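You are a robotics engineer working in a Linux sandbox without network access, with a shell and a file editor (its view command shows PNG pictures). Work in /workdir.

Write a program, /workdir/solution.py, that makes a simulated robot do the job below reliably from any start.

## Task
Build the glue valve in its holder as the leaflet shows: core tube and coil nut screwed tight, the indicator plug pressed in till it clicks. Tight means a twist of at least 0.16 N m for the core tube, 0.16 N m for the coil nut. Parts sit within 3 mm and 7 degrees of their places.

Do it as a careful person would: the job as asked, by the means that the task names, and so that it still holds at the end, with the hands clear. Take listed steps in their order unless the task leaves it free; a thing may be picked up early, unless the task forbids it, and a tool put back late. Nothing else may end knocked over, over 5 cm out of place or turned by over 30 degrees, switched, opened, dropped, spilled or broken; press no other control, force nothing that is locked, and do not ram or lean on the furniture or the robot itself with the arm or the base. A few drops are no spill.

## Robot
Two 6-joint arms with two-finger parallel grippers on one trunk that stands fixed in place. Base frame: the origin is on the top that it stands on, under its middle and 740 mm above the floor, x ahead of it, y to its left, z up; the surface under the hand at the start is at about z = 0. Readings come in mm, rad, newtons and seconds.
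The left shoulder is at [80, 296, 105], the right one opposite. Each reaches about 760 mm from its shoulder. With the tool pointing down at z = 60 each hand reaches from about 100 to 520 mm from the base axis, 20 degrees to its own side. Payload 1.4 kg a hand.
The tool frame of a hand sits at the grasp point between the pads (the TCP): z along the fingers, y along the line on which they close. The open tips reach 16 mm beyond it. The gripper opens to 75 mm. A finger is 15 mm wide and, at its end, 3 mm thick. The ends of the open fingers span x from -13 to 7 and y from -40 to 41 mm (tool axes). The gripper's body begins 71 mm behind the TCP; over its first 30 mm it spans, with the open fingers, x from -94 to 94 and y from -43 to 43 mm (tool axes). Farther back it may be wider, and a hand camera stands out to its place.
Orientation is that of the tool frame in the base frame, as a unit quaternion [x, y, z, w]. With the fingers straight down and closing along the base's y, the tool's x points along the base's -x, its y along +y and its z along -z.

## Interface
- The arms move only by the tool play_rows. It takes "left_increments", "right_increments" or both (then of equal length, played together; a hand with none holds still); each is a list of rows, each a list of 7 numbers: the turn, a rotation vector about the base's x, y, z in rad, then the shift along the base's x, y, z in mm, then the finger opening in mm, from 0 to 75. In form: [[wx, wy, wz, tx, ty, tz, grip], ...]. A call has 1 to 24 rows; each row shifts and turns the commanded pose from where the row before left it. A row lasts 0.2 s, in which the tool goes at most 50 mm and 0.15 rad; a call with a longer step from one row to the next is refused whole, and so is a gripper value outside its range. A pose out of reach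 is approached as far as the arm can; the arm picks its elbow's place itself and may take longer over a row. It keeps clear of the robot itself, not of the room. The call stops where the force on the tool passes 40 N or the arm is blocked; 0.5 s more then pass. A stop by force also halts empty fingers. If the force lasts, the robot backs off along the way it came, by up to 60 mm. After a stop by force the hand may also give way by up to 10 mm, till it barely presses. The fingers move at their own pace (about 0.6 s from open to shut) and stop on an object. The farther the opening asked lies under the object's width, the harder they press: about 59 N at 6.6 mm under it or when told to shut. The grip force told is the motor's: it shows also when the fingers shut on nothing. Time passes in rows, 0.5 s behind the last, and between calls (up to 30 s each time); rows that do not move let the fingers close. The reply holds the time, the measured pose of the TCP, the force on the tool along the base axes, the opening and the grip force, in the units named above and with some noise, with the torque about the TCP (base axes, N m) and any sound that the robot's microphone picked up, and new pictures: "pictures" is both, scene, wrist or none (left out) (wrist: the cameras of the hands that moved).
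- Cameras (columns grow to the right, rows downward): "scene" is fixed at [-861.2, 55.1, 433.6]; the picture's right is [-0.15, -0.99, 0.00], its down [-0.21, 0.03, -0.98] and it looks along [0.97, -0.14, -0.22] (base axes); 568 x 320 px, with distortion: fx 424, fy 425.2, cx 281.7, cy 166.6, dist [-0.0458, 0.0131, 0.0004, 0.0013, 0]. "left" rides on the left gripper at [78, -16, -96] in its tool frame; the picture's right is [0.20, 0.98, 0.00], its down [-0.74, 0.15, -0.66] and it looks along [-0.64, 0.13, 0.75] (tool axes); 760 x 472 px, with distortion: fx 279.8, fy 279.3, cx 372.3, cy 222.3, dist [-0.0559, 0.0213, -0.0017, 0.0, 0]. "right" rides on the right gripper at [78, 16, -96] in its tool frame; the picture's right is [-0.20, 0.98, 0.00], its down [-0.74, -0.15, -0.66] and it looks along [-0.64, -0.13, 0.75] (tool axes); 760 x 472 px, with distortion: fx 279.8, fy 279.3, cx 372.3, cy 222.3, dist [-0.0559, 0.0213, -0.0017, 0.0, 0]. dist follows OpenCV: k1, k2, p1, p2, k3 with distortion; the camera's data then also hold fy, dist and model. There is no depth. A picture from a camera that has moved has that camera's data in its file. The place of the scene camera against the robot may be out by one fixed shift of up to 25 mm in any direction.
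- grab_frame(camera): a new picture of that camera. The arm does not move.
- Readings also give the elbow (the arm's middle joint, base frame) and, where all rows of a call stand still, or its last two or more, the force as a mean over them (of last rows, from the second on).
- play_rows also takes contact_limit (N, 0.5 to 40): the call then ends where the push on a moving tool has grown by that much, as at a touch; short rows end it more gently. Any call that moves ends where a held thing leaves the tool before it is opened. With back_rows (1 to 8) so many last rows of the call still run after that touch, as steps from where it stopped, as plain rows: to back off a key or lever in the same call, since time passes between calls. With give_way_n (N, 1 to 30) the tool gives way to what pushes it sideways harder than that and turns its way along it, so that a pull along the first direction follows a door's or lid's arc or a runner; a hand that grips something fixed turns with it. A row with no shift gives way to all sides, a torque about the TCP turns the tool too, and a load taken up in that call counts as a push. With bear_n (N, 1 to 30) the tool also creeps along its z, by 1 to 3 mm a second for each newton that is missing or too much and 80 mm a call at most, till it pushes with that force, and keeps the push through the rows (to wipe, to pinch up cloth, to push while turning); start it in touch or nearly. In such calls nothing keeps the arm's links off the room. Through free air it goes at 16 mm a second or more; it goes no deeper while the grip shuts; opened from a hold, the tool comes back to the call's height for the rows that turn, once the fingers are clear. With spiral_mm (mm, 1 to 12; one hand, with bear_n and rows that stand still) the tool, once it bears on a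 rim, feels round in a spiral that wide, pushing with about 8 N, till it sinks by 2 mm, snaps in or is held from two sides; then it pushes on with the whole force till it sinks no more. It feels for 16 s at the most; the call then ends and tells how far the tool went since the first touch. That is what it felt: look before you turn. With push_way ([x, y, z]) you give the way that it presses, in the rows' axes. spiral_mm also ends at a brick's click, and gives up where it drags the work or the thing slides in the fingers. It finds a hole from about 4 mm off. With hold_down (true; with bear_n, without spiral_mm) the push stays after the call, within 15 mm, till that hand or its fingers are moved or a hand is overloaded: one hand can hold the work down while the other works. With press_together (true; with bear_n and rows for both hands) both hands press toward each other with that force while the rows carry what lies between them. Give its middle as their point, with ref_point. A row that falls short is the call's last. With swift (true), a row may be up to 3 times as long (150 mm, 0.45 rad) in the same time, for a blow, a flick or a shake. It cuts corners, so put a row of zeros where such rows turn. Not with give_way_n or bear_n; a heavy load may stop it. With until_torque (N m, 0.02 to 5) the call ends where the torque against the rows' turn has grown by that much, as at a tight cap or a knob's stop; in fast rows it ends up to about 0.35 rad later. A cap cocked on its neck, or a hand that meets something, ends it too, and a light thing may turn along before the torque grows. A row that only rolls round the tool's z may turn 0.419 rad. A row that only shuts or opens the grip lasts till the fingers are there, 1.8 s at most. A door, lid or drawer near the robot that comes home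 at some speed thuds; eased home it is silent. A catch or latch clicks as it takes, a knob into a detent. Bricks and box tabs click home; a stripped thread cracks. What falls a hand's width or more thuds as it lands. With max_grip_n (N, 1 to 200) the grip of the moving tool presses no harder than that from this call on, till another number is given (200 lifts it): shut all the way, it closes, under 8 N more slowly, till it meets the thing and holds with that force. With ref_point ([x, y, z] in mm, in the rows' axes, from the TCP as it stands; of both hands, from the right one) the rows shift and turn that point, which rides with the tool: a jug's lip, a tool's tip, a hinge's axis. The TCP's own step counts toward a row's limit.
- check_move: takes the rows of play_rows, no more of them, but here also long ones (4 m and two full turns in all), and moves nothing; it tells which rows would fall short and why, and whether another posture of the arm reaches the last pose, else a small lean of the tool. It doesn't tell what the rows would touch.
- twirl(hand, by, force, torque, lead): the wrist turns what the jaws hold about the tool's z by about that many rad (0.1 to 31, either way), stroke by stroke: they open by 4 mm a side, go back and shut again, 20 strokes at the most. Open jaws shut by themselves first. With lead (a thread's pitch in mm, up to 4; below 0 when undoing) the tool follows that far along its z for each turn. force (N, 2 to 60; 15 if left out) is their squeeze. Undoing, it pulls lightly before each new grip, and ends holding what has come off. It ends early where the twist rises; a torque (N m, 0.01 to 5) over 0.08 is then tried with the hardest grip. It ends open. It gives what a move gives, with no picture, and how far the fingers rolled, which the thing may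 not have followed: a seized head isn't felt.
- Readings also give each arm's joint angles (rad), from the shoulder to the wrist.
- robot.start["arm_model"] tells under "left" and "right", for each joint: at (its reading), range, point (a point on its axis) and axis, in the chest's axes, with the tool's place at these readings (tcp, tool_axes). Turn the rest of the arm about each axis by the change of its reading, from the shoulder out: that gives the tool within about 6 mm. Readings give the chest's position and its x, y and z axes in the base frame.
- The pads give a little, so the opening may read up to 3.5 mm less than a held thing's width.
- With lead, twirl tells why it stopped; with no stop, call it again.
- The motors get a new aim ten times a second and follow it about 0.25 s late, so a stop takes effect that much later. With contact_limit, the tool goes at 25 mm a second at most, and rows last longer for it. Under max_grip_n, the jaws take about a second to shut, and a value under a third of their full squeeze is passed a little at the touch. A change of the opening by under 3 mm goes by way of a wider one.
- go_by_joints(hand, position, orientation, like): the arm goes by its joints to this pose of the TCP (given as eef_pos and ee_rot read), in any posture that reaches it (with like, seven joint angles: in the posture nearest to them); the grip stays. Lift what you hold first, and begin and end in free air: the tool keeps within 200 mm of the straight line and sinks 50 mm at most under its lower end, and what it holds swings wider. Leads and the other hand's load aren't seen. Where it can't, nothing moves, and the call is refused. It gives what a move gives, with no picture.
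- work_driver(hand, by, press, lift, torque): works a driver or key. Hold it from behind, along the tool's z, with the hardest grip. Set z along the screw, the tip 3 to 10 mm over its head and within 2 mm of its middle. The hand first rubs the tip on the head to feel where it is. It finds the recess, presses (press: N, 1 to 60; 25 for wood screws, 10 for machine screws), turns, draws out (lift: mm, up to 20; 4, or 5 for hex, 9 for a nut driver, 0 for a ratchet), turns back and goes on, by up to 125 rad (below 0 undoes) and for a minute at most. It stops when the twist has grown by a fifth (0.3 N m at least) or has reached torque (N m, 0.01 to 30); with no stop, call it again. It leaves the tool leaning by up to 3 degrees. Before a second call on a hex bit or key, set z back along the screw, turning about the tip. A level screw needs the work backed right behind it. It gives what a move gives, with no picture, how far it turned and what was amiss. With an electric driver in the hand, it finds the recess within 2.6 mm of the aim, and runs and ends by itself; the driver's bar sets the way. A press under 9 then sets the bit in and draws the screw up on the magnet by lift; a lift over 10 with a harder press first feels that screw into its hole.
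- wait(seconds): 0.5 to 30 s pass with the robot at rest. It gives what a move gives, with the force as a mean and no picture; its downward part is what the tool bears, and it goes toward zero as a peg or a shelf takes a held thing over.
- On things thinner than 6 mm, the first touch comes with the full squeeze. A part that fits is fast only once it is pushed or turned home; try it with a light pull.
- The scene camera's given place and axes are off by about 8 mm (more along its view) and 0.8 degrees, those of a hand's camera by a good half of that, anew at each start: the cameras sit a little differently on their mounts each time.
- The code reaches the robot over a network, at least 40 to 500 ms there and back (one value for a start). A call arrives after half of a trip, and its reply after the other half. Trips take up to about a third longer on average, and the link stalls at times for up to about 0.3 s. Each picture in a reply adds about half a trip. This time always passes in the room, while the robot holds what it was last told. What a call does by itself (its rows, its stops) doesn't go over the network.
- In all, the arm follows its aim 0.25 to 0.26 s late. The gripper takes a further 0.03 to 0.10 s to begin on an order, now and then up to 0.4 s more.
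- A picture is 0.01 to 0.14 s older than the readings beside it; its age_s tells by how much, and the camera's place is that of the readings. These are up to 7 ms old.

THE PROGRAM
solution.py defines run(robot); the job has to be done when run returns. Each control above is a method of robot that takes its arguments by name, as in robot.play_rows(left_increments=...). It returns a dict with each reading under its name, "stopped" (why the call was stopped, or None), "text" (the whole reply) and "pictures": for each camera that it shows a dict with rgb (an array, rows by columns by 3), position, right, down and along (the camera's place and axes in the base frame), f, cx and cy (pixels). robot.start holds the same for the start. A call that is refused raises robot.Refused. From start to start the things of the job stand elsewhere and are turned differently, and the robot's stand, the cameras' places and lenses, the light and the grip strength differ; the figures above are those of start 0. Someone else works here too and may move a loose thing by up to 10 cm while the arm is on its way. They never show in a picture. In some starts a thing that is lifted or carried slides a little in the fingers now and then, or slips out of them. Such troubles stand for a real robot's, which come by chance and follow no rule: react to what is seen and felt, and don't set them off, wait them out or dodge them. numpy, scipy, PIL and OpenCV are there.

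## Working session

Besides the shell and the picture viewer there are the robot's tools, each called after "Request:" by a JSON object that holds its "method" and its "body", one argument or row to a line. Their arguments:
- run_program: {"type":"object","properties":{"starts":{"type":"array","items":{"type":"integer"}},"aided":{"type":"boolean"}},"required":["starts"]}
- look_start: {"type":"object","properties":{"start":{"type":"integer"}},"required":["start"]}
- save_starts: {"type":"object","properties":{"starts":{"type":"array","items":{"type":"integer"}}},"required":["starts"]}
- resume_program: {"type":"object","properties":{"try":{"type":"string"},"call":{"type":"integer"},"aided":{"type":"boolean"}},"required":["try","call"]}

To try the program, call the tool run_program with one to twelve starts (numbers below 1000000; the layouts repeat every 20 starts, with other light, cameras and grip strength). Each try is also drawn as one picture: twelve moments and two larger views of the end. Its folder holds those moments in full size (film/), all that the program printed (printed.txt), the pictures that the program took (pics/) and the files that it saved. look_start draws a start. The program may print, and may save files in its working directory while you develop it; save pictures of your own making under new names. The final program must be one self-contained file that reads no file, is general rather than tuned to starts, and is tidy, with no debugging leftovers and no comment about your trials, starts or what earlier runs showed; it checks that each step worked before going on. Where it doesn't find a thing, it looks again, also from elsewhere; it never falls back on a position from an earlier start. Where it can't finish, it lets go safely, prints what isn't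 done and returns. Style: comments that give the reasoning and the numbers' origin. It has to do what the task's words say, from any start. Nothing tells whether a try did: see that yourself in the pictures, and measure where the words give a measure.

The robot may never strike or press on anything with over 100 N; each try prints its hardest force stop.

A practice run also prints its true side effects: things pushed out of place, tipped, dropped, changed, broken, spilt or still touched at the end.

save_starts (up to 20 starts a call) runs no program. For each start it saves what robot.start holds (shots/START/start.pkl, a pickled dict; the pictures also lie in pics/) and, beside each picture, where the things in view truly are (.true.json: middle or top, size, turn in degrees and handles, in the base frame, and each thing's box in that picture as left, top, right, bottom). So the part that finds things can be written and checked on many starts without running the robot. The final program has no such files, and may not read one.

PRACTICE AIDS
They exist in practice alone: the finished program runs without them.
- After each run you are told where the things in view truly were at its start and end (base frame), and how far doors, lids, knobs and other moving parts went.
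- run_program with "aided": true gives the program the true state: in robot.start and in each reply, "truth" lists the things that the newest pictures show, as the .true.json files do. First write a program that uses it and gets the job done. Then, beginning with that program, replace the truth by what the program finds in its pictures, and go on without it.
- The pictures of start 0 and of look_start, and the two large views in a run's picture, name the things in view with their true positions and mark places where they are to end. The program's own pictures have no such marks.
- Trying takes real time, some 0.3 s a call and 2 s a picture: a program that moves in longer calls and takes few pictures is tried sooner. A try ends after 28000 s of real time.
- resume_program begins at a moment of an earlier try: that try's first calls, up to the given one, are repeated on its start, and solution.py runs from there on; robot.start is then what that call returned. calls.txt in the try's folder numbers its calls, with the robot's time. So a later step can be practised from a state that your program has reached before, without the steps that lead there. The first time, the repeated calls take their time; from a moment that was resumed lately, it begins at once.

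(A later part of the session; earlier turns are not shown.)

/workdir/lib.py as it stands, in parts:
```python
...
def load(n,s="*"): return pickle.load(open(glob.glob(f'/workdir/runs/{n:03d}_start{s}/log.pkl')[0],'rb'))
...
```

```bash
cd /workdir && cat src/k_plan.py src/l_handle.py src/m_build.py
```

```text
# ---------------------------------------------------------------- where parts go, and how to hold them

class Step:
    """How a part goes in: its nose (a height on it) enters at the mouth (a point) of its mate.

    Depths count down from there. clear: it passes over what is built so far. gates: it has to be
    lined up. lead: the hand has to bring it this far. seat: it ends. grips: (height of the pads on
    it, its width there, directions, how poor a hold that is). yaws: its allowed turns against the
    mate, if it is not round.
    """

    def __init__(self, mate, mouth, nose, clear, lead, seat, grips, yaws=None, squeeze=30, gates=(0,)):
        self.mate, self.mouth, self.nose, self.clear, self.lead, self.seat = mate, mouth, nose, clear, lead, seat
        self.grips, self.yaws, self.squeeze, self.gates = grips, yaws, squeeze, gates


ANY = range(0, 360, 10)
STEPS = {
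    'body': Step('holder', (0, 0, 35.8), 0, -7, 10, 10, [(20, 36, (0, 180), 0), (33.5, 19.7, ANY, 3)], yaws=(0,)),
    'nozzle': Step('body', (0, 0, 35.3), 20.8, -28, 3.5, 26.5, [(32, 12.9, ANY, 0)]),
    'needle': Step('body', (0, 0, 35.3), 14.8, -22, 6, 8.5, [(30, 12.6, ANY, 0)]),
    'spring': Step('needle', (0, 0, 48), 0, -8, 6, 8, [(15.3, 12, ANY, 0)], squeeze=15),
    'tube': Step('body', (0, 0, 35.7), 0, -42, 6.5, 9.7, [(28, 18, ANY, 0)], gates=(-24, 0)),
    'coil': Step('tube', (0, 0, 50), 0, -22, 36, 36, [(20, 35.8, ANY, 0), (33.5, 35.8, ANY, 2)], yaws=(180,)),
    'nut': Step('tube', (0, 0, 65), 0, -7, 6, 15, [(11, 26.2, ANY, 0)]),
    'plug': Step('coil', (32.8, 0, 26), 0, -17, 9, 9, [(22, 17.8, (0, 180), 0), (27, 21.6, (90, 270), 3)], yaws=(0, 180)),
}


def place_of(world, name, depth, yaw=0):
    """A part's pose on its way into the valve."""
    step = STEPS[name]
    mouth = apply(world.at(step.mate), step.mouth)
    facing = heading(world.at('coil' if name == 'plug' else 'holder')[:, 0])
    return pose(mouth - (depth + step.nose) * Z) @ turn(Z, facing + yaw)


def lifted(T, heights):
    """Poses (..., 4, 4) raised by each of some heights: (..., n, 4, 4)."""
    return pose(np.outer(heights, Z)) @ T[..., None, :, :]


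@functools.lru_cache
def grasps_of(name):
    """All ways to hold a part with the pads parallel to its axis, as a table.

    `tool` is the tool's pose in the part's frame. Grasps of one `kind` differ only by a turn
    about that axis. A thin part that lies is held by the very ends of the pads.
    """
    rows = []
    for height, width, directions, poor in STEPS[name].grips:
        for lean, back in itertools.product(np.arange(-150, 151, 7.5), (0, 2, 3.5) if width < 14 else (0, 2)):
            if not back or 40 < abs(lean) < 140:
                tools = pose(height * Z) @ turn(Z, directions) @ turn(Y, 180 - lean) @ pose(-PAD - back * Z)
                free = gap_to([(MODELS[name], np.eye(4))], moved_balls(tools, hand_balls(width + 2))) > .5
                kind = len(rows)
                rows += [(tool, width, d, kind, poor + back / 2) for tool, d in zip(tools[free], np.array(directions)[free])]
    return np.rec.array(rows, [('tool', float, (4, 4)), ('width', float), ('direction', float), ('kind', int), ('poor', float)])


def resting(name, R, spot):
    """The pose in which a part, turned by R, touches the bench with its middle over a spot."""
    points = apply(R, part_points(name)[:, :3])
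    return pose(np.r_[spot - (points.min(0) + points.max(0))[:2] / 2, -points[:, 2].min()]) @ R


Move = collections.namedtuple('Move', 'cost arm grasp spot')       # spot None: into the valve


class Planner:
    def __init__(self, world, name):
        self.world, self.name, self.step, self.grasps = world, name, STEPS[name], grasps_of(name)
        self.things = world.placed(but=[name]) + [(POLE, np.eye(4))]

    def cost(self, arm, poses, openings):
        """How poorly an arm can run through each row of tool poses; infinite if it can't."""
        q = arm.angles(poses)
        slack = np.minimum(arm.links.slack(q), np.nan_to_num(q[..., 2]) / DEG - 30).min(1)
        ok = (slack > 3.5) & (abs(np.diff(q, axis=1)).max((1, 2)) < 1)
        cost = np.full(len(poses), np.inf)
        if ok.any():
            balls = moved_balls(poses[ok], hand_balls(np.broadcast_to(openings, ok.shape)[ok, None]))
            tips, rest = balls[:, :, FINGERTIP], np.concatenate([balls[:, :, ~FINGERTIP], link_balls(arm, q[ok])[:, :, 3:]], 2)
            gap, floor = gap_to(self.things, tips).min(1), height_of(tips).min(1)
            wide = np.minimum(gap_to(self.things, rest), height_of(rest)).min(1)
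            reach = norm(poses[ok, 0, :2, 3] - arm.links.base[:2])
            posture = (q[ok, 0, 4] / DEG / 60) ** 2 + (q[ok, 0, 5] / DEG / 100) ** 2 + (np.maximum(reach - 400, 0) / 100) ** 2
            with np.errstate(divide='ignore'):
                tight = [4, 1.5, 1, 10] / np.maximum(np.c_[slack[ok] - 3, gap - 1, floor - .7, wide - 5], 0)
            cost[ok] = posture + tight.sum(1)
        return cost

    def on_bench(self, arm, T, among=True):
        """The cost of each grasp for taking the part from a pose, or for leaving it there."""
        tools = T @ self.grasps.tool
        ok = among & (abs(tools[:, 2, 1]) < .08) & (tools[:, 2, 2] < -.5)       # pads upright, hand from above
        cost = np.full(len(tools), np.inf)
        if ok.any():
            cost[ok] = self.cost(arm, lifted(tools[ok], (0, 14, 30)), self.grasps.width[ok] + 12)
        return cost + self.grasps.poor + 6 * (1 + tools[:, 2, 2])

    def in_valve(self, arm, tools, widths):
        """The cost of leading the part in with these tool poses (in the frame of its place)."""
        low = place_of(self.world, self.name, self.step.lead) @ tools
        ok = low[:, 2, 2] < -.3
        cost = np.full(len(tools), np.inf)
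        cost[ok] = self.cost(arm, lifted(low[ok], np.linspace(0, self.step.lead - self.step.clear, 3)),
                             np.broadcast_to(widths, ok.shape)[ok] + 6)
        # A camera that looks from above tells best how far the part is off to the side.
        sight = low[:, :3, :3] @ unit(PAD - arm.belief.value[arm.name, 'camera'][:3, 3])
        return cost + 4 * (1 - sight[:, 2] ** 2) + 2 * (1 + low[:, 2, 2])

    def to_valve(self, arm):
        """The cost of each grasp at the valve, with the part turned as suits it best."""
        costs = np.min([self.in_valve(arm, turn(Z, yaw) @ self.grasps.tool, self.grasps.width) for yaw in self.step.yaws or (0,)], 0)
        for kind in () if self.step.yaws else np.unique(self.grasps.kind):
            costs[self.grasps.kind == kind] = costs[self.grasps.kind == kind].min()
        return costs

    def best_yaw(self, arm):
        """How to turn the part in the valve, as it sits in the hand now."""
        yaws = np.array(self.step.yaws or range(0, 360, 5))
        costs = self.in_valve(arm, turn(Z, yaws) @ inv(self.world.belief.value[self.name]), arm.opening)
        return yaws[costs.argmin()] if np.isfinite(costs.min()) else None

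    def strokes(self):
        """The arm, and tool poses in the part's frame, that turn it farthest clockwise in one go.

        With the hand upright the wrist's roll does that; far from the shoulder the hand has to lean.
        """
        height, width = self.step.grips[0][:2]
        place, options = place_of(self.world, self.name, self.step.seat), []
        for arm, lean in itertools.product(self.world.arms.values(), np.arange(-45, 46, 7.5)):
            tools = pose(height * Z) @ turn(Z, range(720, 0, -6)) @ turn(Y, 180 - lean) @ pose(-PAD)
            fine = np.tile(self.cost(arm, lifted(place @ tools[:60], (0, 10)), width + 14) < 6, 2)
            smooth = abs(np.diff(arm.angles(place @ tools), axis=0)).max(1) < .25
            runs = np.split(np.arange(120), np.flatnonzero(~(fine[:-1] & fine[1:] & smooth)) + 1)
            run = max(runs, key=len)
            options.append((len(run) - abs(lean) / 4, arm, tools[run]))
        _, arm, tools = max(options, key=lambda option: option[0] - 99 * (len(option[2]) < 8))
        if len(tools) < 8:
            raise Trouble('neither hand has room to turn the %s' % self.name)
        return arm, tools

    def plan(self, avoid=()):
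        """The next move: into the valve, or first to a spot on the bench from where that goes well."""
        T, arms = self.world.at(self.name), list(self.world.arms.values())
        here = np.array([self.on_bench(arm, T) for arm in arms])
        for move in avoid:                          # what has failed is tried again only if nothing else is left
            here[arms.index(move.arm), norm((self.grasps.tool - move.grasp.tool)[:, :3, :3]).max(1) < .4] += 3
        there = np.array([self.to_valve(arm) for arm in arms])

        def best(costs, extra, spot):
            a, k = np.unravel_index(costs.argmin(), costs.shape)
            return Move(costs[a, k] + extra, arms[a], self.grasps[k], spot)

        moves = [best(here + there, 0, None)]
        if moves[0].cost > there.min() + 9 or np.isinf(there.min()):
            for spot in itertools.islice(self.spots(T), 250):
                onward = min((self.on_bench(arm, spot, c < there.min() + 4) + c).min() for arm, c in zip(arms, there))
                if np.isinf(onward) and T[2, 2] > -.7 and len(moves) + np.isfinite(moves[0].cost) > 1:
                    continue
                leave = np.array([self.on_bench(arm, spot, c < here.min() + 4) for arm, c in zip(arms, here)])
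                move = best(here + leave, 0, spot)
                moves += [move._replace(cost=3 + move.cost / 3 + min(onward, 60 - 20 * spot[2, 2]))] * int(np.isfinite(move.cost))
        move = min(moves, key=lambda move: move.cost)
        if np.isinf(move.cost):
            raise Trouble('neither hand can take the %s where it is' % self.name)
        return move

    def spots(self, T):
        """Poses for the part on free bench before the robot, in a mixed order."""
        chance = np.random.default_rng(1)
        tilts = (-90,) if self.name in ('nozzle', 'needle') else (0,) if T[2, 2] > -.7 else (-90, 90)
        for spot in chance.uniform((190, -330), (430, 330), (3000, 2)):
            if gap_to(self.things, np.array([[[*spot, 10, 0]]]), 100) > 60 and self.world.is_bare(spot, 45):
                yield resting(self.name, turn(Z, chance.uniform(0, 360)) @ turn(Y, chance.choice(tilts)), spot)


# ---------------------------------------------------------------- taking and leaving parts

class Hands(Rig):
    def other(self, arm):
        return next(other for other in self.world.arms.values() if other is not arm)

    @staticmethod
    def stance(arm, inward, reach, height, pitch):
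        """A posture with the tool in the arm's own plane; `inward` and `pitch` in degrees."""
        swivel = turn(Z, -inward * np.sign(arm.links.base[1]))
        return arm.angles(pose((*arm.links.base[:2], height)) @ swivel @ pose(reach * X) @ turn(Y, 180 - pitch))

    def park(self, arm):
        home = self.stance(arm, -10, 180, 160, 3)
        if norm(arm.q - home) > .1:
            self.travel(arm, home)

    def raised(self, arm, q, mm):
        """A posture with the tool higher by leaning the shoulder back, and no other joint moved."""
        return q - np.multiply.outer(mm, [0, 1, 0, 0, 0, 0]) / -arm.links.jacobian(q)[2, 1]

    def sink(self, arm, mm):
        """Lower (or raise) the tool with the shoulder alone: the other joints stick, so it does not stray."""
        self.follow(arm, self.raised(arm, arm.q, -np.linspace(0, mm, int(abs(mm)) + 2)[1:]))

    def lift(self, arm, mm):
        """Go straight up, or on the shoulder's arc where the wrist is at its end."""
        if arm.links.slack(arm.angles(pose(mm * Z) @ arm.T)) > 1.5:
            self.line(arm, pose(mm * Z) @ arm.T, 4)
        else:
            self.sink(arm, -mm)

    def overhead(self, arm, T):
        """A posture over a tool pose, with the hand and its load clear of any loose part."""
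        q = arm.angles(pose(30 * Z) @ T)
        return self.raised(arm, q, max(0, 76 - self.room(arm, q[None])[0, 1]))

    def viewpoint(self, arm, points, distances, across=None):
        """A free posture from which the camera shows these points, from the side of `across` if given."""
        target, eye = points.mean(0), self.world.belief.value[arm.name, 'camera'][:3, 3]
        sights = (turn(Z, range(0, 360, 15))[:, None] @ turn(Y, range(110, 180, 12))).reshape(-1, 1, 1, 4, 4)
        # The target stands 22 degrees off the tool's axis: in the picture, and clear of the fingers.
        poses = pose(target) @ sights @ pose(np.outer(distances, -Z))[:, None] @ turn(Z, range(0, 360, 20)) @ turn(Y, 22) @ pose(-eye)
        q = arm.angles(poses.reshape(-1, 4, 4))
        q = q[(arm.links.slack(q) > 5) & (q[:, 2] > 25 * DEG)]
        eyes = arm.tool(q)[:, :3] @ np.r_[eye, 1]
        merit = -norm(eyes - target) / 150 - (q[:, 4] ** 2 + q[:, 5] ** 2) / 10
        if across is not None:
            merit += 2 * norm(np.cross(unit(target - eyes), unit(across))) + abs(np.cross(unit(target - eyes), unit(across))[:, 2])
        other = self.other(arm)
        hiding, found = self.world.placed() + [(hand_model(round(other.opening)), other.T)], []
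        order = np.argsort(-merit)
        for some in np.array_split(order, len(order) // 100 + 1) if len(order) else ():
            for k in some[(self.room(arm, q[some]) > [35, 76]).all(1)][:30]:
                sight = points - eyes[k]
                found.append((merit[k] + 4 * np.mean(first_hit(hiding, eyes[k], unit(sight)) > norm(sight) - 1), k))
            if len(found) > 100:
                break
        return q[max(found)[1]] if found else None

    def sees(self, arm, name, least=.35):
        fit = self.look(arm).seen.get(name)
        return fit is not None and fit.quality > least and fit.surprise < 5

    def reach(self, arm, name, goal):
        """Bring the open fingers down round a part, to the pose goal(). False if it is not seen there."""
        self.travel(arm, self.overhead(arm, goal()))
        if not self.sees(arm, name):
            return False
        self.line(arm, pose(30 * Z) @ goal())
        self.settle(arm, pose(30 * Z) @ goal(), PAD, 2.5, 3, 6)
        self.line(arm, pose(14 * Z) @ goal(), 5)
        if not self.sees(arm, name):
            return False
        self.settle(arm, pose(14 * Z) @ goal(), PAD, 1.2, 1.5, 4)
        self.line(arm, pose(2 * Z) @ goal(), 4)
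        self.settle(arm, goal(), PAD, .7, 1.5, .7)
        if not self.sees(arm, name, .25):
            return False
        self.settle(arm, goal(), PAD, .7, 1.5, .7)
        return True

    def take(self, name, move):
        """Pick a part up. False if it is not where it was, or did not come along."""
        world, arm, grasp = self.world, move.arm, move.grasp
        self.park(self.other(arm))
        self.fingers(arm, grasp.width + 12)
        if not self.reach(arm, name, lambda: world.at(name) @ grasp.tool):
            return False
        self.fingers(arm, 0, STEPS[name].squeeze)
        world.grasped(name, arm)
        self.look(arm)
        self.lift(arm, 30)
        return self.sees(arm, name)

    def let_go(self, arm, name):
        """Open the fingers a little and lift them clear."""
        self.play(arm, [arm.q])
        self.world.attach(name, None)
        self.fingers(arm, arm.opening + 9)
        self.lift(arm, 24)

    def put_down(self, name, arm, spot):
        world = self.world
        goal = lambda height: pose(height * Z) @ spot @ inv(world.belief.value[name])
        self.travel(arm, self.overhead(arm, goal(0)))
        self.line(arm, goal(12))
        self.look(arm)
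        self.settle(arm, goal(8), PAD, 3, 1, 4)
        self.line(arm, goal(-1), 3)
        self.look(arm)
        self.let_go(arm, name)
        world.belief.loosen(name, spread((2, 2, 1), 2))
        self.look(arm)


# ---------------------------------------------------------------- putting parts into the valve

# Where a part is tried in turn (mm): a miss is mostly the picture's, and under a millimetre.
TRIES = [(0, 0, 0), (0, 0, 0), *apply(pose(), [(.8, 0, 0), (-.8, 0, 0), (0, .8, 0), (0, -.8, 0)]),
         (1.1, 1.1, 0), (-1.1, -1.1, 0), (1.1, -1.1, 0), (-1.1, 1.1, 0)]


class Builder(Hands):
    def depth(self, name):
        return place_of(self.world, name, 0)[2, 3] - self.world.at(name)[2, 3]

    def yaw(self, name):
        return heading(self.world.at(name)[:, 0]) - heading(place_of(self.world, name, 0)[:, 0])

    def goal(self, name, depth, yaw):
        """The tool's pose that has the held part at this depth."""
        return place_of(self.world, name, depth, yaw) @ inv(self.world.belief.value[name])

    def doubt(self, name):
        """How well it is known (mm) where a part's nose is, sideways from its mate."""
        (T, G), (mate, H) = self.world.frame(name), self.world.frame(STEPS[name].mate)
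        nose = apply(T, STEPS[name].nose * Z)
        return np.sqrt(self.world.belief.cov((carry(nose - T[:3, 3]) @ G - carry(nose - mate[:3, 3]) @ H)[:2]).trace())

    def witnesses(self, arm, name):
        """The arms whose cameras see a held part and its mate; the free one goes to look from the side."""
        world, step, other = self.world, STEPS[name], self.other(arm)
        points = np.vstack([apply(world.at(thing), part_points(thing)[:, :3]) for thing in (name, step.mate)])
        points = points[norm(points - apply(world.at(step.mate), step.mouth)) < 45]
        view = self.viewpoint(other, points, (200, 240, 290, 340), points.mean(0) - arm.camera_frame()[0][:3, 3])
        if view is None:
            return [arm]
        self.travel(other, view)
        self.look(other)
        return [arm, other]

    def hover(self, arm, name, place, eyes):
        """Hold the part so that 3 mm of the shoulder's swing alone bring the tool to place()."""
        nose = apply(self.world.belief.value[name], STEPS[name].nose * Z)
        over = lambda: arm.tool(self.raised(arm, arm.angles(place()), 3.))
        if arm.T[2, 3] - over()[2, 3] > 9:
            self.settle(arm, pose((arm.T[2, 3] - place()[2, 3]) * Z) @ place(), nose, 1, 1.5, 3)
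            self.line(arm, pose(3 * Z) @ over(), 4)
        for _ in range(3):
            self.realign(arm)
            self.settle(arm, over(), nose, .35, 1, 1.2)
            for eye in eyes:
                self.look(eye)
            if self.settle(arm, over(), nose, .5, 1.3, 1.5, tries=0):
                break

    def insert(self, name, arm):
        """Carry the held part over the valve and lead it in. False if it would not go."""
        step, yaw = STEPS[name], Planner(self.world, name).best_yaw(arm)
        if yaw is None:
            return False
        self.travel(arm, arm.angles(self.goal(name, step.clear - 3, yaw)))
        self.look(arm)
        eyes = [arm]
        for gate in step.gates:
            for k, aside in enumerate(TRIES):
                if len(eyes) == 1 and (k == 1 or not k and self.doubt(name) > .6):
                    eyes = self.witnesses(arm, name)
                self.hover(arm, name, lambda: pose(aside) @ self.goal(name, gate, yaw), eyes)
                # Aimed 8 mm deep, a part that meets the rim presses with a few newtons.
                self.sink(arm, gate + 8 - self.depth(name))
                self.look(arm)
                if self.depth(name) > gate + 2.5:
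                    break
                self.sink(arm, gate - 4 - self.depth(name))
            else:
                self.line(arm, self.goal(name, step.clear - 3, yaw), 3)
                return False
        if self.depth(name) < step.lead - 1:
            self.line(arm, self.goal(name, step.lead + 1, yaw), 3)
            self.look(arm)
        return True

    def rest_in_valve(self, name, depth):
        """Expect a part that was let go at this depth, and look whether it is there."""
        world, step = self.world, STEPS[name]
        T, (mate, G) = place_of(world, name, depth, self.yaw(name)), world.frame(step.mate)
        wobble = 2 if name in ('needle', 'spring') else .7
        world.belief.put(name, T, spread((.4, .4, 1.5), (wobble, wobble, 3)), carry(T[:3, 3] - mate[:3, 3]) @ G)

    def twist(self, arm, name):
        """The torque against a clockwise turn about a part's axis, with the joints' friction in it."""
        lever = (arm.T[:3, 3] - self.world.at(name)[:3, 3]) / 1000
        return (self.reply[arm.name + '_moment'] + np.cross(lever, self.reply[arm.name + '_force']))[2]

    def screw(self, name, squeeze):
        """Turn a part down its thread, stroke by stroke, till it is tight."""
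        world, width = self.world, STEPS[name].grips[0][1]
        arm, tools = Planner(world, name).strokes()
        axis = inv(world.at('holder')) @ place_of(world, name, 0)
        poses = lambda up: world.at('holder') @ axis @ pose((up - self.depth(name)) * Z) @ tools

        def stroke():
            for k in range(1, len(tools) - 2, 3):
                self.follow(arm, arm.angles(poses(-1)[k:k + 3]))
                yield self.twist(arm, name)

        self.park(self.other(arm))
        self.fingers(arm, width + 16)
        self.reach(arm, name, lambda: poses(0)[0])
        free, twists, readings = [list(stroke())], [0], tools
        print('idle', arm.name, angle_between(tools[0, :3, 2], -Z).round(), np.round(free[0], 2))
        tight = lambda: twists[-1] > .24 or min(twists[-2:]) > .15
        while not tight():
            if len(twists) > 170:
                raise Trouble('the %s does not get tight' % name)
            self.follow(arm, arm.angles(poses(1)[::-1]))
            self.realign(arm)
            self.look(arm)
            self.settle(arm, poses(0)[0], PAD, .8, 1.5, 1.5)
            self.fingers(arm, 0, squeeze)
            if abs(arm.opening - width) > 4:
                raise Trouble('the fingers do not find the %s to turn it' % name)
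            readings = []
            for reading, usual in zip(stroke(), np.median(free, axis=0)):
                readings.append(reading)
                twists.append(reading - usual)
                if tight():
                    break
            print('stroke', np.round(twists[-len(readings):], 2), arm.opening)
            free.append(readings)
            self.play(arm, [arm.q])
            self.fingers(arm, width + 16)
            world.belief.value[name] = pose(-len(readings) / 20 * Z) @ world.at(name)      # about 1 mm a turn
            world.belief.loosen(name, spread((.1, .1, .5), .3))
        self.lift(arm, 30)
```

```bash
cd /workdir && cat dev/log.py dev/common.py dev/steps.py dev/e2.py b.sh mk.py lib.py rp.py w9.py m.sh
```

```text
import pickle, time, os, traceback
np.set_printoptions(suppress=True,precision=2,linewidth=170)
class Logged:
    def __init__(s,robot): s._r=robot; s.start=robot.start; s.Refused=robot.Refused; s.log=[dict(call='start',args={},rep=robot.start,h=None,tag=None)]; s.t0=time.time(); s.truth={}; s.base=0
    def __getattr__(s,k):
        def f(**a):
            assert len(s.log)<LIMIT[0],'call limit'; rep=getattr(s._r,k)(**a); s.log.append(dict(call=k,args=a,rep=rep,h=a.get('camera'),tag=TAG[0]))
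            for t in rep.get('truth') or []: s.truth[SHORT.get(t['name'],t['name'])]=t
            if rep['stopped'] or 'sound' in rep or 'short' in rep['text'] or 'hear' in rep['text']: print('   !',len(s.log)-1+s.base,k,rep['stopped'],'|',[l[:200] for l in rep['text'].split('\n') if 'short' in l or 'hear' in l or 'sound' in l],rep.get('sound'))
            return rep
        return f
    def save(s): pickle.dump(s.log,open('log.pkl','wb')); print('calls',len(s.log)-1,'real',round(time.time()-s.t0),'sim',s.log[-1]['rep']['time_s'])
TAG=['']; LIMIT=[3000]
SHORT={'valve body':'body','brass nozzle':'nozzle','armature needle':'needle','return spring':'spring','core tube':'tube','round coil':'coil','coil nut':'nut','indicator plug':'plug','valve parts block':'rack'}
MMD=np.array([1,1,1,DEG,DEG,DEG])
import sys
def truth_pose(t):
    n=SHORT.get(t['name'],t['name']); c=np.array(t['centre']); R=turn(Z,t['yaw']+180*(n=='coil')); off={'body':7.3,'coil':13.5}.get(n,0)
    if t['tilt']>45: return pose(c)@R@turn(X,90)@pose((0,0,-t['size'][2]/2))
    return pose(c)@R@pose((-off,0,-t['size'][2]/2))
def draw(view,things,hiding=(),pad=14,size=400,text=None,gamma=.75,centre=None,mm=45):
    U=[view.outline(m,T,[t for j,t in enumerate(things) if j!=i]+list(hiding),3.5)[1] for i,(m,T) in enumerate(things)]
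    c=view.pixels(centre).clip(-500,1500); r=int(mm*280/norm(centre-view.eye)); k=size/(2*r); lo=c.astype(int)-r
    M=np.array([[k,0,(.5-lo[0])*k-.5],[0,k,(.5-lo[1])*k-.5]])
    im=cv2.warpAffine(np.ascontiguousarray(view.rgb[:,:,::-1]),M,(size,size),flags=cv2.INTER_CUBIC); im=(255*(im/255.)**gamma).astype(np.uint8)
    for uu,c in zip(U,[(0,255,0),(255,0,255),(0,255,255),(255,255,0),(0,0,255)]*4):
        for p in (uu-lo+.5)*k-.5:
            if 0<=min(p) and max(p)<size: cv2.circle(im,(int(round(p[0]*4)),int(round(p[1]*4))),3,c,-1,cv2.LINE_AA,2)
    im=cv2.rotate(im,cv2.ROTATE_180)
    if text: cv2.putText(im,str(text),(3,15),0,.5,(0,0,0),3); cv2.putText(im,str(text),(3,15),0,.5,(255,255,255),1)
    return im
def now(g): return len(g.robot.log)-1+g.robot.base
def show(g,shot,name,text=''):
    W=g.world; n=now(g); os.makedirs('o',exist_ok=True)
    if name not in W.carrier: print(n,text,'(no %s)'%name); return
    c=apply(W.at(name),corners_of(MODELS[name]).mean(0))
    cv2.imwrite(f'o/{n:04d}.png',draw(shot,W.placed(),W.hiding(shot)[:2],centre=c,text=f'{n} {shot.arm.name[0]} {name} {text}'))
    T,G=W.frame(name); st=STEPS.get(name); t=g.robot.truth.get(name); fresh=any(SHORT.get(x['name'])==name for x in g.reply.get('truth') or []); rel=''; mate=None
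    if st:
        p=apply(T,st.nose*Z); M,GM=W.frame(st.mate); m=apply(M,st.mouth); d=(p-m)@W.at('holder')[:3,:3]
        if norm(d[:2])<40: mate=st.mate; rel=f'xy {d[:2]} depth {-d[2]:.1f} sd {np.sqrt(W.belief.cov((carry(p-T[:3,3])@G-carry(p-M[:3,3])@GM)[:3]).diagonal())}'
    print(n,shot.arm.name[0],text,name,' '.join(f'{k[:3]}={v.quality:.2f}/{v.surprise:.1f}' for k,v in shot.seen.items() if k in(name,'holder',mate)),'|',rel,f'z {T[2,3]:.1f} tilt {angle_between(T[:3,2],Z):.1f}',*(('| true',[int(x) for x in t['centre']],'foot',int(t['foot_top_z'][0]),'tilt',t['tilt'],'yaw',int(t['yaw'])) if fresh else ()))
    g.robot.log[-1]['world']=(dict(W.belief.value),{k:v and v.name for k,v in W.carrier.items()},shot.T,shot.own_hand[1],text,name)
_look=Rig.look
def look(g,arm,*a,**k):
    shot=_look(g,arm,*a,**k); f=sys._getframe(1)
    while f.f_code.co_name in('sees','look','<lambda>','<listcomp>','<genexpr>'): f=f.f_back
    show(g,shot,TAG[0] or 'holder',f.f_code.co_name); return shot
Rig.look=look
def checkpoint(g,tag):
    n=now(g); W=g.world
    pickle.dump((n,W.belief.value,W.belief.P,{k:v and v.name for k,v in W.carrier.items()},{h:{k:v for k,v in a.__dict__.items() if k not in('belief','links')} for h,a in W.arms.items()},{k:v for k,v in W.__dict__.items() if k not in('belief','arms','carrier','shots')}),open(f'ck_{tag}.pkl','wb'))
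    print('CHECKPOINT',tag,n)
def restore(R,path,cls=None):
    n,value,P,car,arms,rest=pickle.load(open(path,'rb')); st=R.start; R.start=pickle.load(open(os.path.dirname(path)+'/first.pkl','rb')); pickle.dump(R.start,open('first.pkl','wb')); g=(cls or TOP)(R); R.start=st; R.base=n; W=g.world; g.reply=st
    W.belief.value.update(value); W.belief.P=P; W.carrier={k:v and W.arms[v] for k,v in car.items()}; W.__dict__.update(rest)
    for h,d in arms.items():
        if 'lag' in d: d.pop('lag'); d.pop('kick')
        W.arms[h].__dict__.update(d)
    return g
TOP=[c for c in globals().values() if isinstance(c,type) and issubclass(c,Rig)][-1]
stance=Hands.stance
def dev_survey(R):
    pickle.dump(R.start,open('first.pkl','wb')); g=TOP(R); W=g.world; shots=[]
    for arm in W.arms.values(): g.travel(arm,stance(arm,0,190,160,3))
    for arm in W.arms.values():
        P=[]
        for a in[(-10,190,165,3),(25,190,165,3),(60,190,165,3),(60,250,235,22),(25,250,235,22),(-10,250,235,22)]:
            g.travel(arm,stance(arm,*a)); P.append(g.picture(arm)); shots.append(Shot(P[-1],arm))
        W.learn_camera(arm,P); g.travel(arm,stance(arm,0,190,160,3))
    G=[(*x[0],sh) for sh in shots if (x:=holder_guesses(W,sh))]; sc,fit,sh0=max(G,key=lambda g:g[0]); T=fit.T
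    sight=T[:3,3]-sh0.eye; p=sh0.eye+sight*sh0.eye[2]/-sight[2]
    W.set_down('holder',pose(p)@turn(Z,heading(T[:,0])),spread((30,30,.05),(.05,.05,8)))
    order=[sh0]+sorted([x for x in shots if x is not sh0],key=lambda x:(x.arm is not sh0.arm,norm(x.eye-p)))
    for sh in order: W.belief.fade((sh.arm.name,'rest'),0,np.diag(REST_SD**2)); W.track(sh)
    for n,t in R.truth.items():
        if n in MODELS: W.set_down(n,truth_pose(t),spread((3,3,.2),(.3,.3,2)))
    for sh in order: W.belief.fade((sh.arm.name,'rest'),0,np.diag(REST_SD**2)); W.track(sh,[n for n in W.carrier if n!='holder'])
    for h in HANDS: W.belief.fade((h,'rest'),0,np.diag(REST_SD**2))
    print('holder',W.at('holder')[:3,3],heading(W.at('holder')[:,0])); checkpoint(g,'survey'); return g
_pulse=Rig.pulse
def pulse(g,arm,wanted):
    q,aim,kick=arm.q.copy(),arm.aim.copy(),arm.kick.copy(); _pulse(g,arm,wanted); g.robot.log[-1]['pulse']=(arm.name,q,aim,kick,wanted,arm.q.copy(),arm.aim.copy())
Rig.pulse=pulse
_play=Rig.play
def play(g,arm,aims,**k):
    q,aim=arm.q.copy(),arm.aim.copy(); r=_play(g,arm,aims,**k); g.robot.log[-1]['play']=(arm.name,q,aim,np.array(aims),arm.q.copy(),g.held_by(arm),sys._getframe(1).f_code.co_name); return r
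Rig.play=play
def fetch(g,name):
    W=g.world; TAG[0]=name
    for k in range(3):
        if not STEPS[name].yaws: W.respin(name)
        m=Planner(W,name).plan(); G=m.grasp.tool; print('plan',name,round(m.cost,1),m.arm.name,'lean',np.copysign(angle_between(G[:3,2],-Z),-G[2,0]).round(),None if m.spot is None else m.spot[:3,3])
        ok=g.take(name,m); print('   took',ok,'opening',m.arm.opening)
        if not ok: raise Trouble('not taken')
        if m.spot is None: return m.arm
        g.put_down(name,m.arm,m.spot)
def state(g,arm,name,text=''):
    W=g.world; T=W.at(name); d=(T[:3,3]-place_of(W,name,0)[:3,3]); h=arm.name
    print(now(g),text,'xy',d[:2],f'depth {-d[2]:.1f} tilt {angle_between(T[:3,2],Z):.1f} yaw {heading(T[:,0]):.0f} roll {arm.q[5]/DEG:.0f} lag',((arm.aim-arm.q)/DEG).round(1),g.reply[h+'_force'],g.reply[h+'_moment'])
def left(g,arm,name,d=None):
    g.let_go(arm,name); g.rest_in_valve(name,STEPS[name].seat if d is None else d); g.look(arm)
def run(robot):
    R=Logged(robot); LIMIT[0]=200
    try:
        g=restore(R,'/workdir/runs/027_start1/ck_nut.pkl'); W=g.world; arm=W.arms['right']; TAG[0]='nut'; g.realign(arm); arm.kick*=0; g.rest_in_valve('nut',14.3); g.look(arm)
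        arm=fetch(g,'plug'); STEPS['plug'].lead=3; print(g.insert('plug',arm)); state(g,arm,'plug'); checkpoint(g,'plugin')
        for f in (4,8,12,16,22,28):
            g.play(arm,[arm.aim]*8,bear_n=f,push_way=[0,0,-1]); t=g.reply['text']; print([l for l in t.split('\n') if not l.startswith(('left_','right_','chest','time'))]); state(g,arm,'plug',f); g.look(arm); print({k:(R.truth[k]['tilt'],R.truth[k]['yaw'],R.truth[k]['centre']) for k in ('coil',)})
            if 'click' in t: break
        checkpoint(g,'pressed'); g.realign(arm); left(g,arm,'plug')
    except Exception: traceback.print_exc()
    R.save()
cd /workdir; python3 mk.py dev/log.py dev/common.py dev/steps.py dev/${1:-e2}.py
import glob,sys
def source(skip=()):
    return ''.join(open(f).read() for f in sorted(glob.glob('/workdir/src/[a-z]_*.py')) if f.split('/')[-1][0] not in skip)
if __name__=='__main__':
    s=source()
    for f in sys.argv[1:]: s+='\n\n'+open(f).read()
    compile(s,'solution.py','exec'); open('/workdir/solution.py','w').write(s); print(s.count('\n'),'lines')
import mk,pickle,glob,time,sys,json
from mont import mont
_s=mk.source(); open('/workdir/v/_all.py','w').write(_s)
exec(compile(_s,'/workdir/v/_all.py','exec'))
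np.set_printoptions(suppress=True,precision=2,linewidth=170)
def load(n,s="*"): return pickle.load(open(glob.glob(f'/workdir/runs/{n:03d}_start{s}/log.pkl')[0],'rb'))
def survey(s): return load(8 if s<10 else 9,s)
def draw(view,things,hiding=(),pad=14,size=420,text=None,gamma=.75):
    U=[view.outline(m,T,[t for j,t in enumerate(things) if j!=i]+list(hiding),2.5)[1] for i,(m,T) in enumerate(things)]
    u=np.vstack(U)
    if not len(u): u=np.array([[0,0],view.size])
    c=(u.min(0)+u.max(0))/2; r=int((u.max(0)-u.min(0)).max()/2+pad); k=size/(2*r); lo=c.astype(int)-r
    M=np.array([[k,0,(.5-lo[0])*k-.5],[0,k,(.5-lo[1])*k-.5]])
    im=cv2.warpAffine(np.ascontiguousarray(view.rgb[:,:,::-1]),M,(size,size),flags=cv2.INTER_CUBIC); im=(255*(im/255.)**gamma).astype(np.uint8)
    for uu,c in zip(U,[(0,255,0),(255,0,255),(0,255,255),(255,255,0),(0,0,255)]*4):
        for p in (uu-lo+.5)*k-.5: cv2.circle(im,(int(round(p[0]*4)),int(round(p[1]*4))),3,c,-1,cv2.LINE_AA,2)
    im=cv2.rotate(im,cv2.ROTATE_180)
    if text: cv2.putText(im,str(text),(3,15),0,.5,(0,0,0),3); cv2.putText(im,str(text),(3,15),0,.5,(255,255,255),1)
    return im
from lib import *
import os
exec(open('dev/log.py').read().split('class Logged')[0]); SHORT={'valve body':'body','brass nozzle':'nozzle','armature needle':'needle','return spring':'spring','core tube':'tube','round coil':'coil','coil nut':'nut','indicator plug':'plug','valve parts block':'rack'}
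def truth_pose(t):
    n=SHORT.get(t['name'],t['name']); c=np.array(t['centre']); R=turn(Z,t['yaw']+180*(n=='coil')); off={'body':7.3,'coil':13.5}.get(n,0)
    if t['tilt']>45: return pose(c)@R@turn(X,t['tilt'])@pose((0,0,-t['size'][2]/2))
    return pose(c)@R@pose((-off,0,-t['size'][2]/2))
def shots_of(s):
    L=survey(s); W=World(L[0]['rep']); shots=[]; P={h:[] for h in HANDS}; TR={}
    for e in L:
        for t in e['rep'].get('truth') or []: TR.setdefault(SHORT.get(t['name'],t['name']),t)
    for e in L[1:]:
        r=e['rep']
        if 'left_eef_pos' not in r: continue
        for a in W.arms.values(): a.read(r)
        for h,p in r.get('pictures',{}).items():
            if h in HANDS and W.arms[h].opening>70 and len(P[h])<6: P[h].append(p); shots.append(Shot(p,W.arms[h]))
    for h in HANDS: W.learn_camera(W.arms[h],P[h])
    return W,shots,TR
if __name__=='__main__':
    W,shots,TR=shots_of(int(sys.argv[1])); mont([cv2.rotate(sh.rgb[:,:,::-1],cv2.ROTATE_180) for sh in shots],3,'v/a.png'); print(len(shots)); print({k:(t['centre'],t['tilt']) for k,t in TR.items()})
from rp import *
from multiprocessing import Pool
def one(s):
    W,shots,TR=shots_of(s); D=collections.defaultdict(list)
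    G=[(*x[0],sh) for sh in shots if (x:=holder_guesses(W,sh))]; sc,fit,sh0=max(G,key=lambda g:g[0]); T=fit.T
    sight=T[:3,3]-sh0.eye; p=sh0.eye+sight*sh0.eye[2]/-sight[2]
    W.set_down('holder',pose(p)@turn(Z,heading(T[:,0])),spread((30,30,.05),(.05,.05,8)))
    order=[sh0]+sorted([x for x in shots if x is not sh0],key=lambda x:(x.arm is not sh0.arm,norm(x.eye-p)))
    for sh in order: W.belief.fade((sh.arm.name,'rest'),0,np.diag(REST_SD**2)); W.track(sh)
    for n,t in TR.items():
        if n in MODELS: W.set_down(n,truth_pose(t),spread((4,4,.2),(.3,.3,2)))
    for sh in order: W.belief.fade((sh.arm.name,'rest'),0,np.diag(REST_SD**2)); W.track(sh,[n for n in W.carrier if n!='holder'])
    for sh in shots:
        sh.refresh(); raw=np.log(sh.rgb.astype(np.float32)+6); ref=np.median((np.dstack([raw[...,0]-raw[...,1],raw[...,2]-raw[...,1],raw[...,1]])-sh.tint).reshape(-1,3),0)
        if 'holder' in sh.seen and sh.seen['holder'].quality>.4: D['REF'].append(ref[None])
        for n,f in sh.seen.items():
            if f.quality<.4 or f.count<40: continue
            c=sh.pixels(apply(f.T,corners_of(MODELS[n]))); lo,hi=np.clip(c.min(0)-6,0,sh.size-1).astype(int),np.clip(c.max(0)+6,0,sh.size-1).astype(int)
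            uv=np.mgrid[lo[0]:hi[0],lo[1]:hi[1]].reshape(2,-1).T; uv=uv[np.random.permutation(len(uv))[:1500]]; rays=sh.rays(uv); B=inv(f.T)
            H=np.array([x.hit(apply(B,sh.eye),rays@f.T[:3,:3]) for x in MODELS[n]]); o=first_hit([sh.own_hand]+W.placed(but=[n]),sh.eye,rays); t=sh.tint[uv[:,1],uv[:,0]]
            for k,x in enumerate(MODELS[n]): D[n+':'+x.paint].append(t[(H.argmin(0)==k)&(H.min(0)<o)])
            D['around'].append(t[np.isinf(H.min(0))&np.isinf(o)&sh.free[uv[:,1],uv[:,0]]][:200])
    return s,{k:np.vstack(v) for k,v in D.items()},{n:W.at(n) for n in W.carrier}
if __name__=='__main__':
    R=Pool(2).map(one,range(20)); pickle.dump(R,open('v/tints.pkl','wb'))
    for k in sorted({k for r in R for k in r[1]}):
        a=np.vstack([r[1][k] for r in R if k in r[1]]); print(f'{k:14s}',len(a),*[np.percentile(a[:,j],[3,15,50,85,97]) for j in range(3)])
# m.sh RUNDIR n1 n2 ... (or a-b) -> v/a.png
cd /workdir; python3 - "$@" <<'P'
import sys,glob,os
from mont import mont
d=glob.glob('runs/'+sys.argv[1]+'*')[0]; have=sorted(int(f[:-4]) for f in os.listdir(d+'/o')); N=[]
for a in sys.argv[2:]:
    lo,hi=(a.split('-')*2)[:2]; N+=[n for n in have if int(lo)<=n<=int(hi)]
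N=N or have; mont([f'{d}/o/{n:04d}.png' for n in N[:15]],min(5,len(N)),'v/a.png',360); print(N)
P
```

```bash
cd /workdir
python3 - <<'E'
import pickle,numpy as np
np.set_printoptions(suppress=True,precision=2,linewidth=170)
R=pickle.load(open('v/tints.pkl','rb'))
for k in sorted({k for r in R for k in r[1]}):
    a=np.vstack([r[1][k] for r in R if k in r[1]])
    if len(a): print(f'{k:14s}',len(a),*[np.percentile(a[:,j],[3,15,50,85,97]) for j in range(3)])
E
python3 rp.py 1; cat mont.py
```

```text
REF            193 [0.1  0.12 0.15 0.2  0.22] [-0.37 -0.33 -0.28 -0.24 -0.21] [4.9  4.96 5.04 5.17 5.3 ]
around         106178 [-0.06 -0.01  0.    0.02  0.09] [-0.14 -0.03 -0.    0.02  0.14] [-0.8  -0.27 -0.05  0.05  0.13]
body:blue      27252 [-1.08 -0.93 -0.66 -0.23 -0.03] [0.16 0.49 0.77 0.83 0.89] [-1.83 -1.31 -0.65 -0.39 -0.2 ]
body:brass     1789 [-0.25 -0.    0.06  0.2   0.61] [-1.41 -0.96 -0.41 -0.    0.49] [-1.3  -0.92 -0.45 -0.09  0.15]
body:red       733 [0.16 0.33 0.69 1.03 1.23] [-0.95 -0.56 -0.17  0.01  0.13] [-1.67 -1.39 -0.89 -0.46 -0.12]
body:steel     7677 [-1.27 -0.68 -0.21 -0.16 -0.13] [0.26 0.3  0.36 0.75 0.95] [-1.96 -1.41 -0.37  0.02  0.24]
coil:black     21332 [-0.27 -0.2  -0.11  0.14  0.24] [-1.07 -0.54  0.26  0.38  0.48] [-3.12 -2.37 -1.35 -0.82 -0.49]
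coil:steel     1005 [0.02 0.03 0.06 0.09 0.15] [-0.58 -0.38 -0.23 -0.13 -0.07] [-1.47 -0.96 -0.73 -0.56 -0.47]
coil:yellow    1187 [-0.05 -0.02  0.01  0.04  0.08] [-1.35 -1.23 -1.05 -0.73 -0.2 ] [-1.41 -0.82 -0.44 -0.22 -0.11]
holder:maroon  62516 [-0.12  0.    0.23  0.36  0.49] [-0.41 -0.04  0.13  0.21  0.27] [-1.65 -1.19 -0.88 -0.22  0.03]
holder:steel   56083 [-0.24 -0.19 -0.03  0.27  0.45] [-0.19  0.01  0.19  0.29  0.32] [-1.63 -1.19 -0.54 -0.03  0.11]
needle:black   621 [-0.19 -0.17 -0.12 -0.    0.05] [-0.15 -0.01  0.21  0.3   0.33] [-1.11 -0.8  -0.39  0.03  0.35]
needle:steel   7264 [-0.18 -0.16 -0.11 -0.01  0.04] [-0.1   0.02  0.2   0.28  0.32] [-0.74 -0.41 -0.08  0.25  0.44]
nozzle:brass   5617 [0.01 0.04 0.13 0.21 0.24] [-1.8  -1.56 -0.78 -0.32 -0.11] [-1.06 -0.6  -0.39 -0.1   0.14]
nut:brass      15868 [0.01 0.03 0.05 0.19 0.25] [-1.63 -1.19 -0.56 -0.39 -0.19] [-1.28 -0.59 -0.15  0.05  0.29]
plug:cream     22709 [-0.18 -0.15 -0.13 -0.1  -0.04] [0.04 0.15 0.19 0.23 0.27] [-0.99 -0.55 -0.2   0.28  0.43]
plug:orange    1240 [-0.13 -0.08  0.09  0.19  0.21] [-1.26 -0.78 -0.23  0.15  0.21] [-0.33 -0.19 -0.01  0.2   0.31]
rack:black     30252 [-0.27 -0.23 -0.18  0.05  0.14] [-0.45 -0.09  0.33  0.38  0.42] [-2.29 -1.82 -0.99 -0.72 -0.52]
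tube:steel     19931 [-0.18 -0.16 -0.09  0.    0.04] [-0.16 -0.03  0.17  0.27  0.3 ] [-0.56 -0.38 -0.18  0.04  0.27]
12
{'body': ([300.0, -29.0, 18.0], 0), 'nozzle': ([322.0, -193.0, 17.0], 0), 'needle': ([388.0, 204.0, 6.0], 90), 'spring': ([444.0, -7.0, 33.0], 0), 'coil': ([396.0, -423.0, 18.0], 0), 'tube': ([267.0, 41.0, 33.0], 0), 'nut': ([270.0, -185.0, 8.0], 0), 'plug': ([446.0, -51.0, 39.0], 0), 'leaflet': ([613.0, -111.0, 133.0], 0), 'shim carton': ([680.0, 250.0, 26.0], 0), 'rack': ([443.0, 15.0, 15.0], 0), 'exchange valve': ([295.0, 720.0, 23.0], 0)}
import sys,cv2,numpy as np
def mont(ims,cols,out,w=None):
    ims=[cv2.imread(i) if isinstance(i,str) else i for i in ims]
    if w: ims=[cv2.resize(i,(w,int(i.shape[0]*w/i.shape[1])),interpolation=cv2.INTER_AREA if w<i.shape[1] else cv2.INTER_CUBIC) for i in ims]
    H=max(i.shape[0] for i in ims);W=max(i.shape[1] for i in ims)
    rows=(len(ims)+cols-1)//cols
    M=np.zeros((rows*H,cols*W,3),np.uint8)
    for k,i in enumerate(ims):
        M[k//cols*H:k//cols*H+i.shape[0],k%cols*W:k%cols*W+i.shape[1]]=i
    cv2.imwrite(out,M)
if __name__=='__main__':
    mont(sys.argv[4:],int(sys.argv[2]),sys.argv[1],int(sys.argv[3]) or None)
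```

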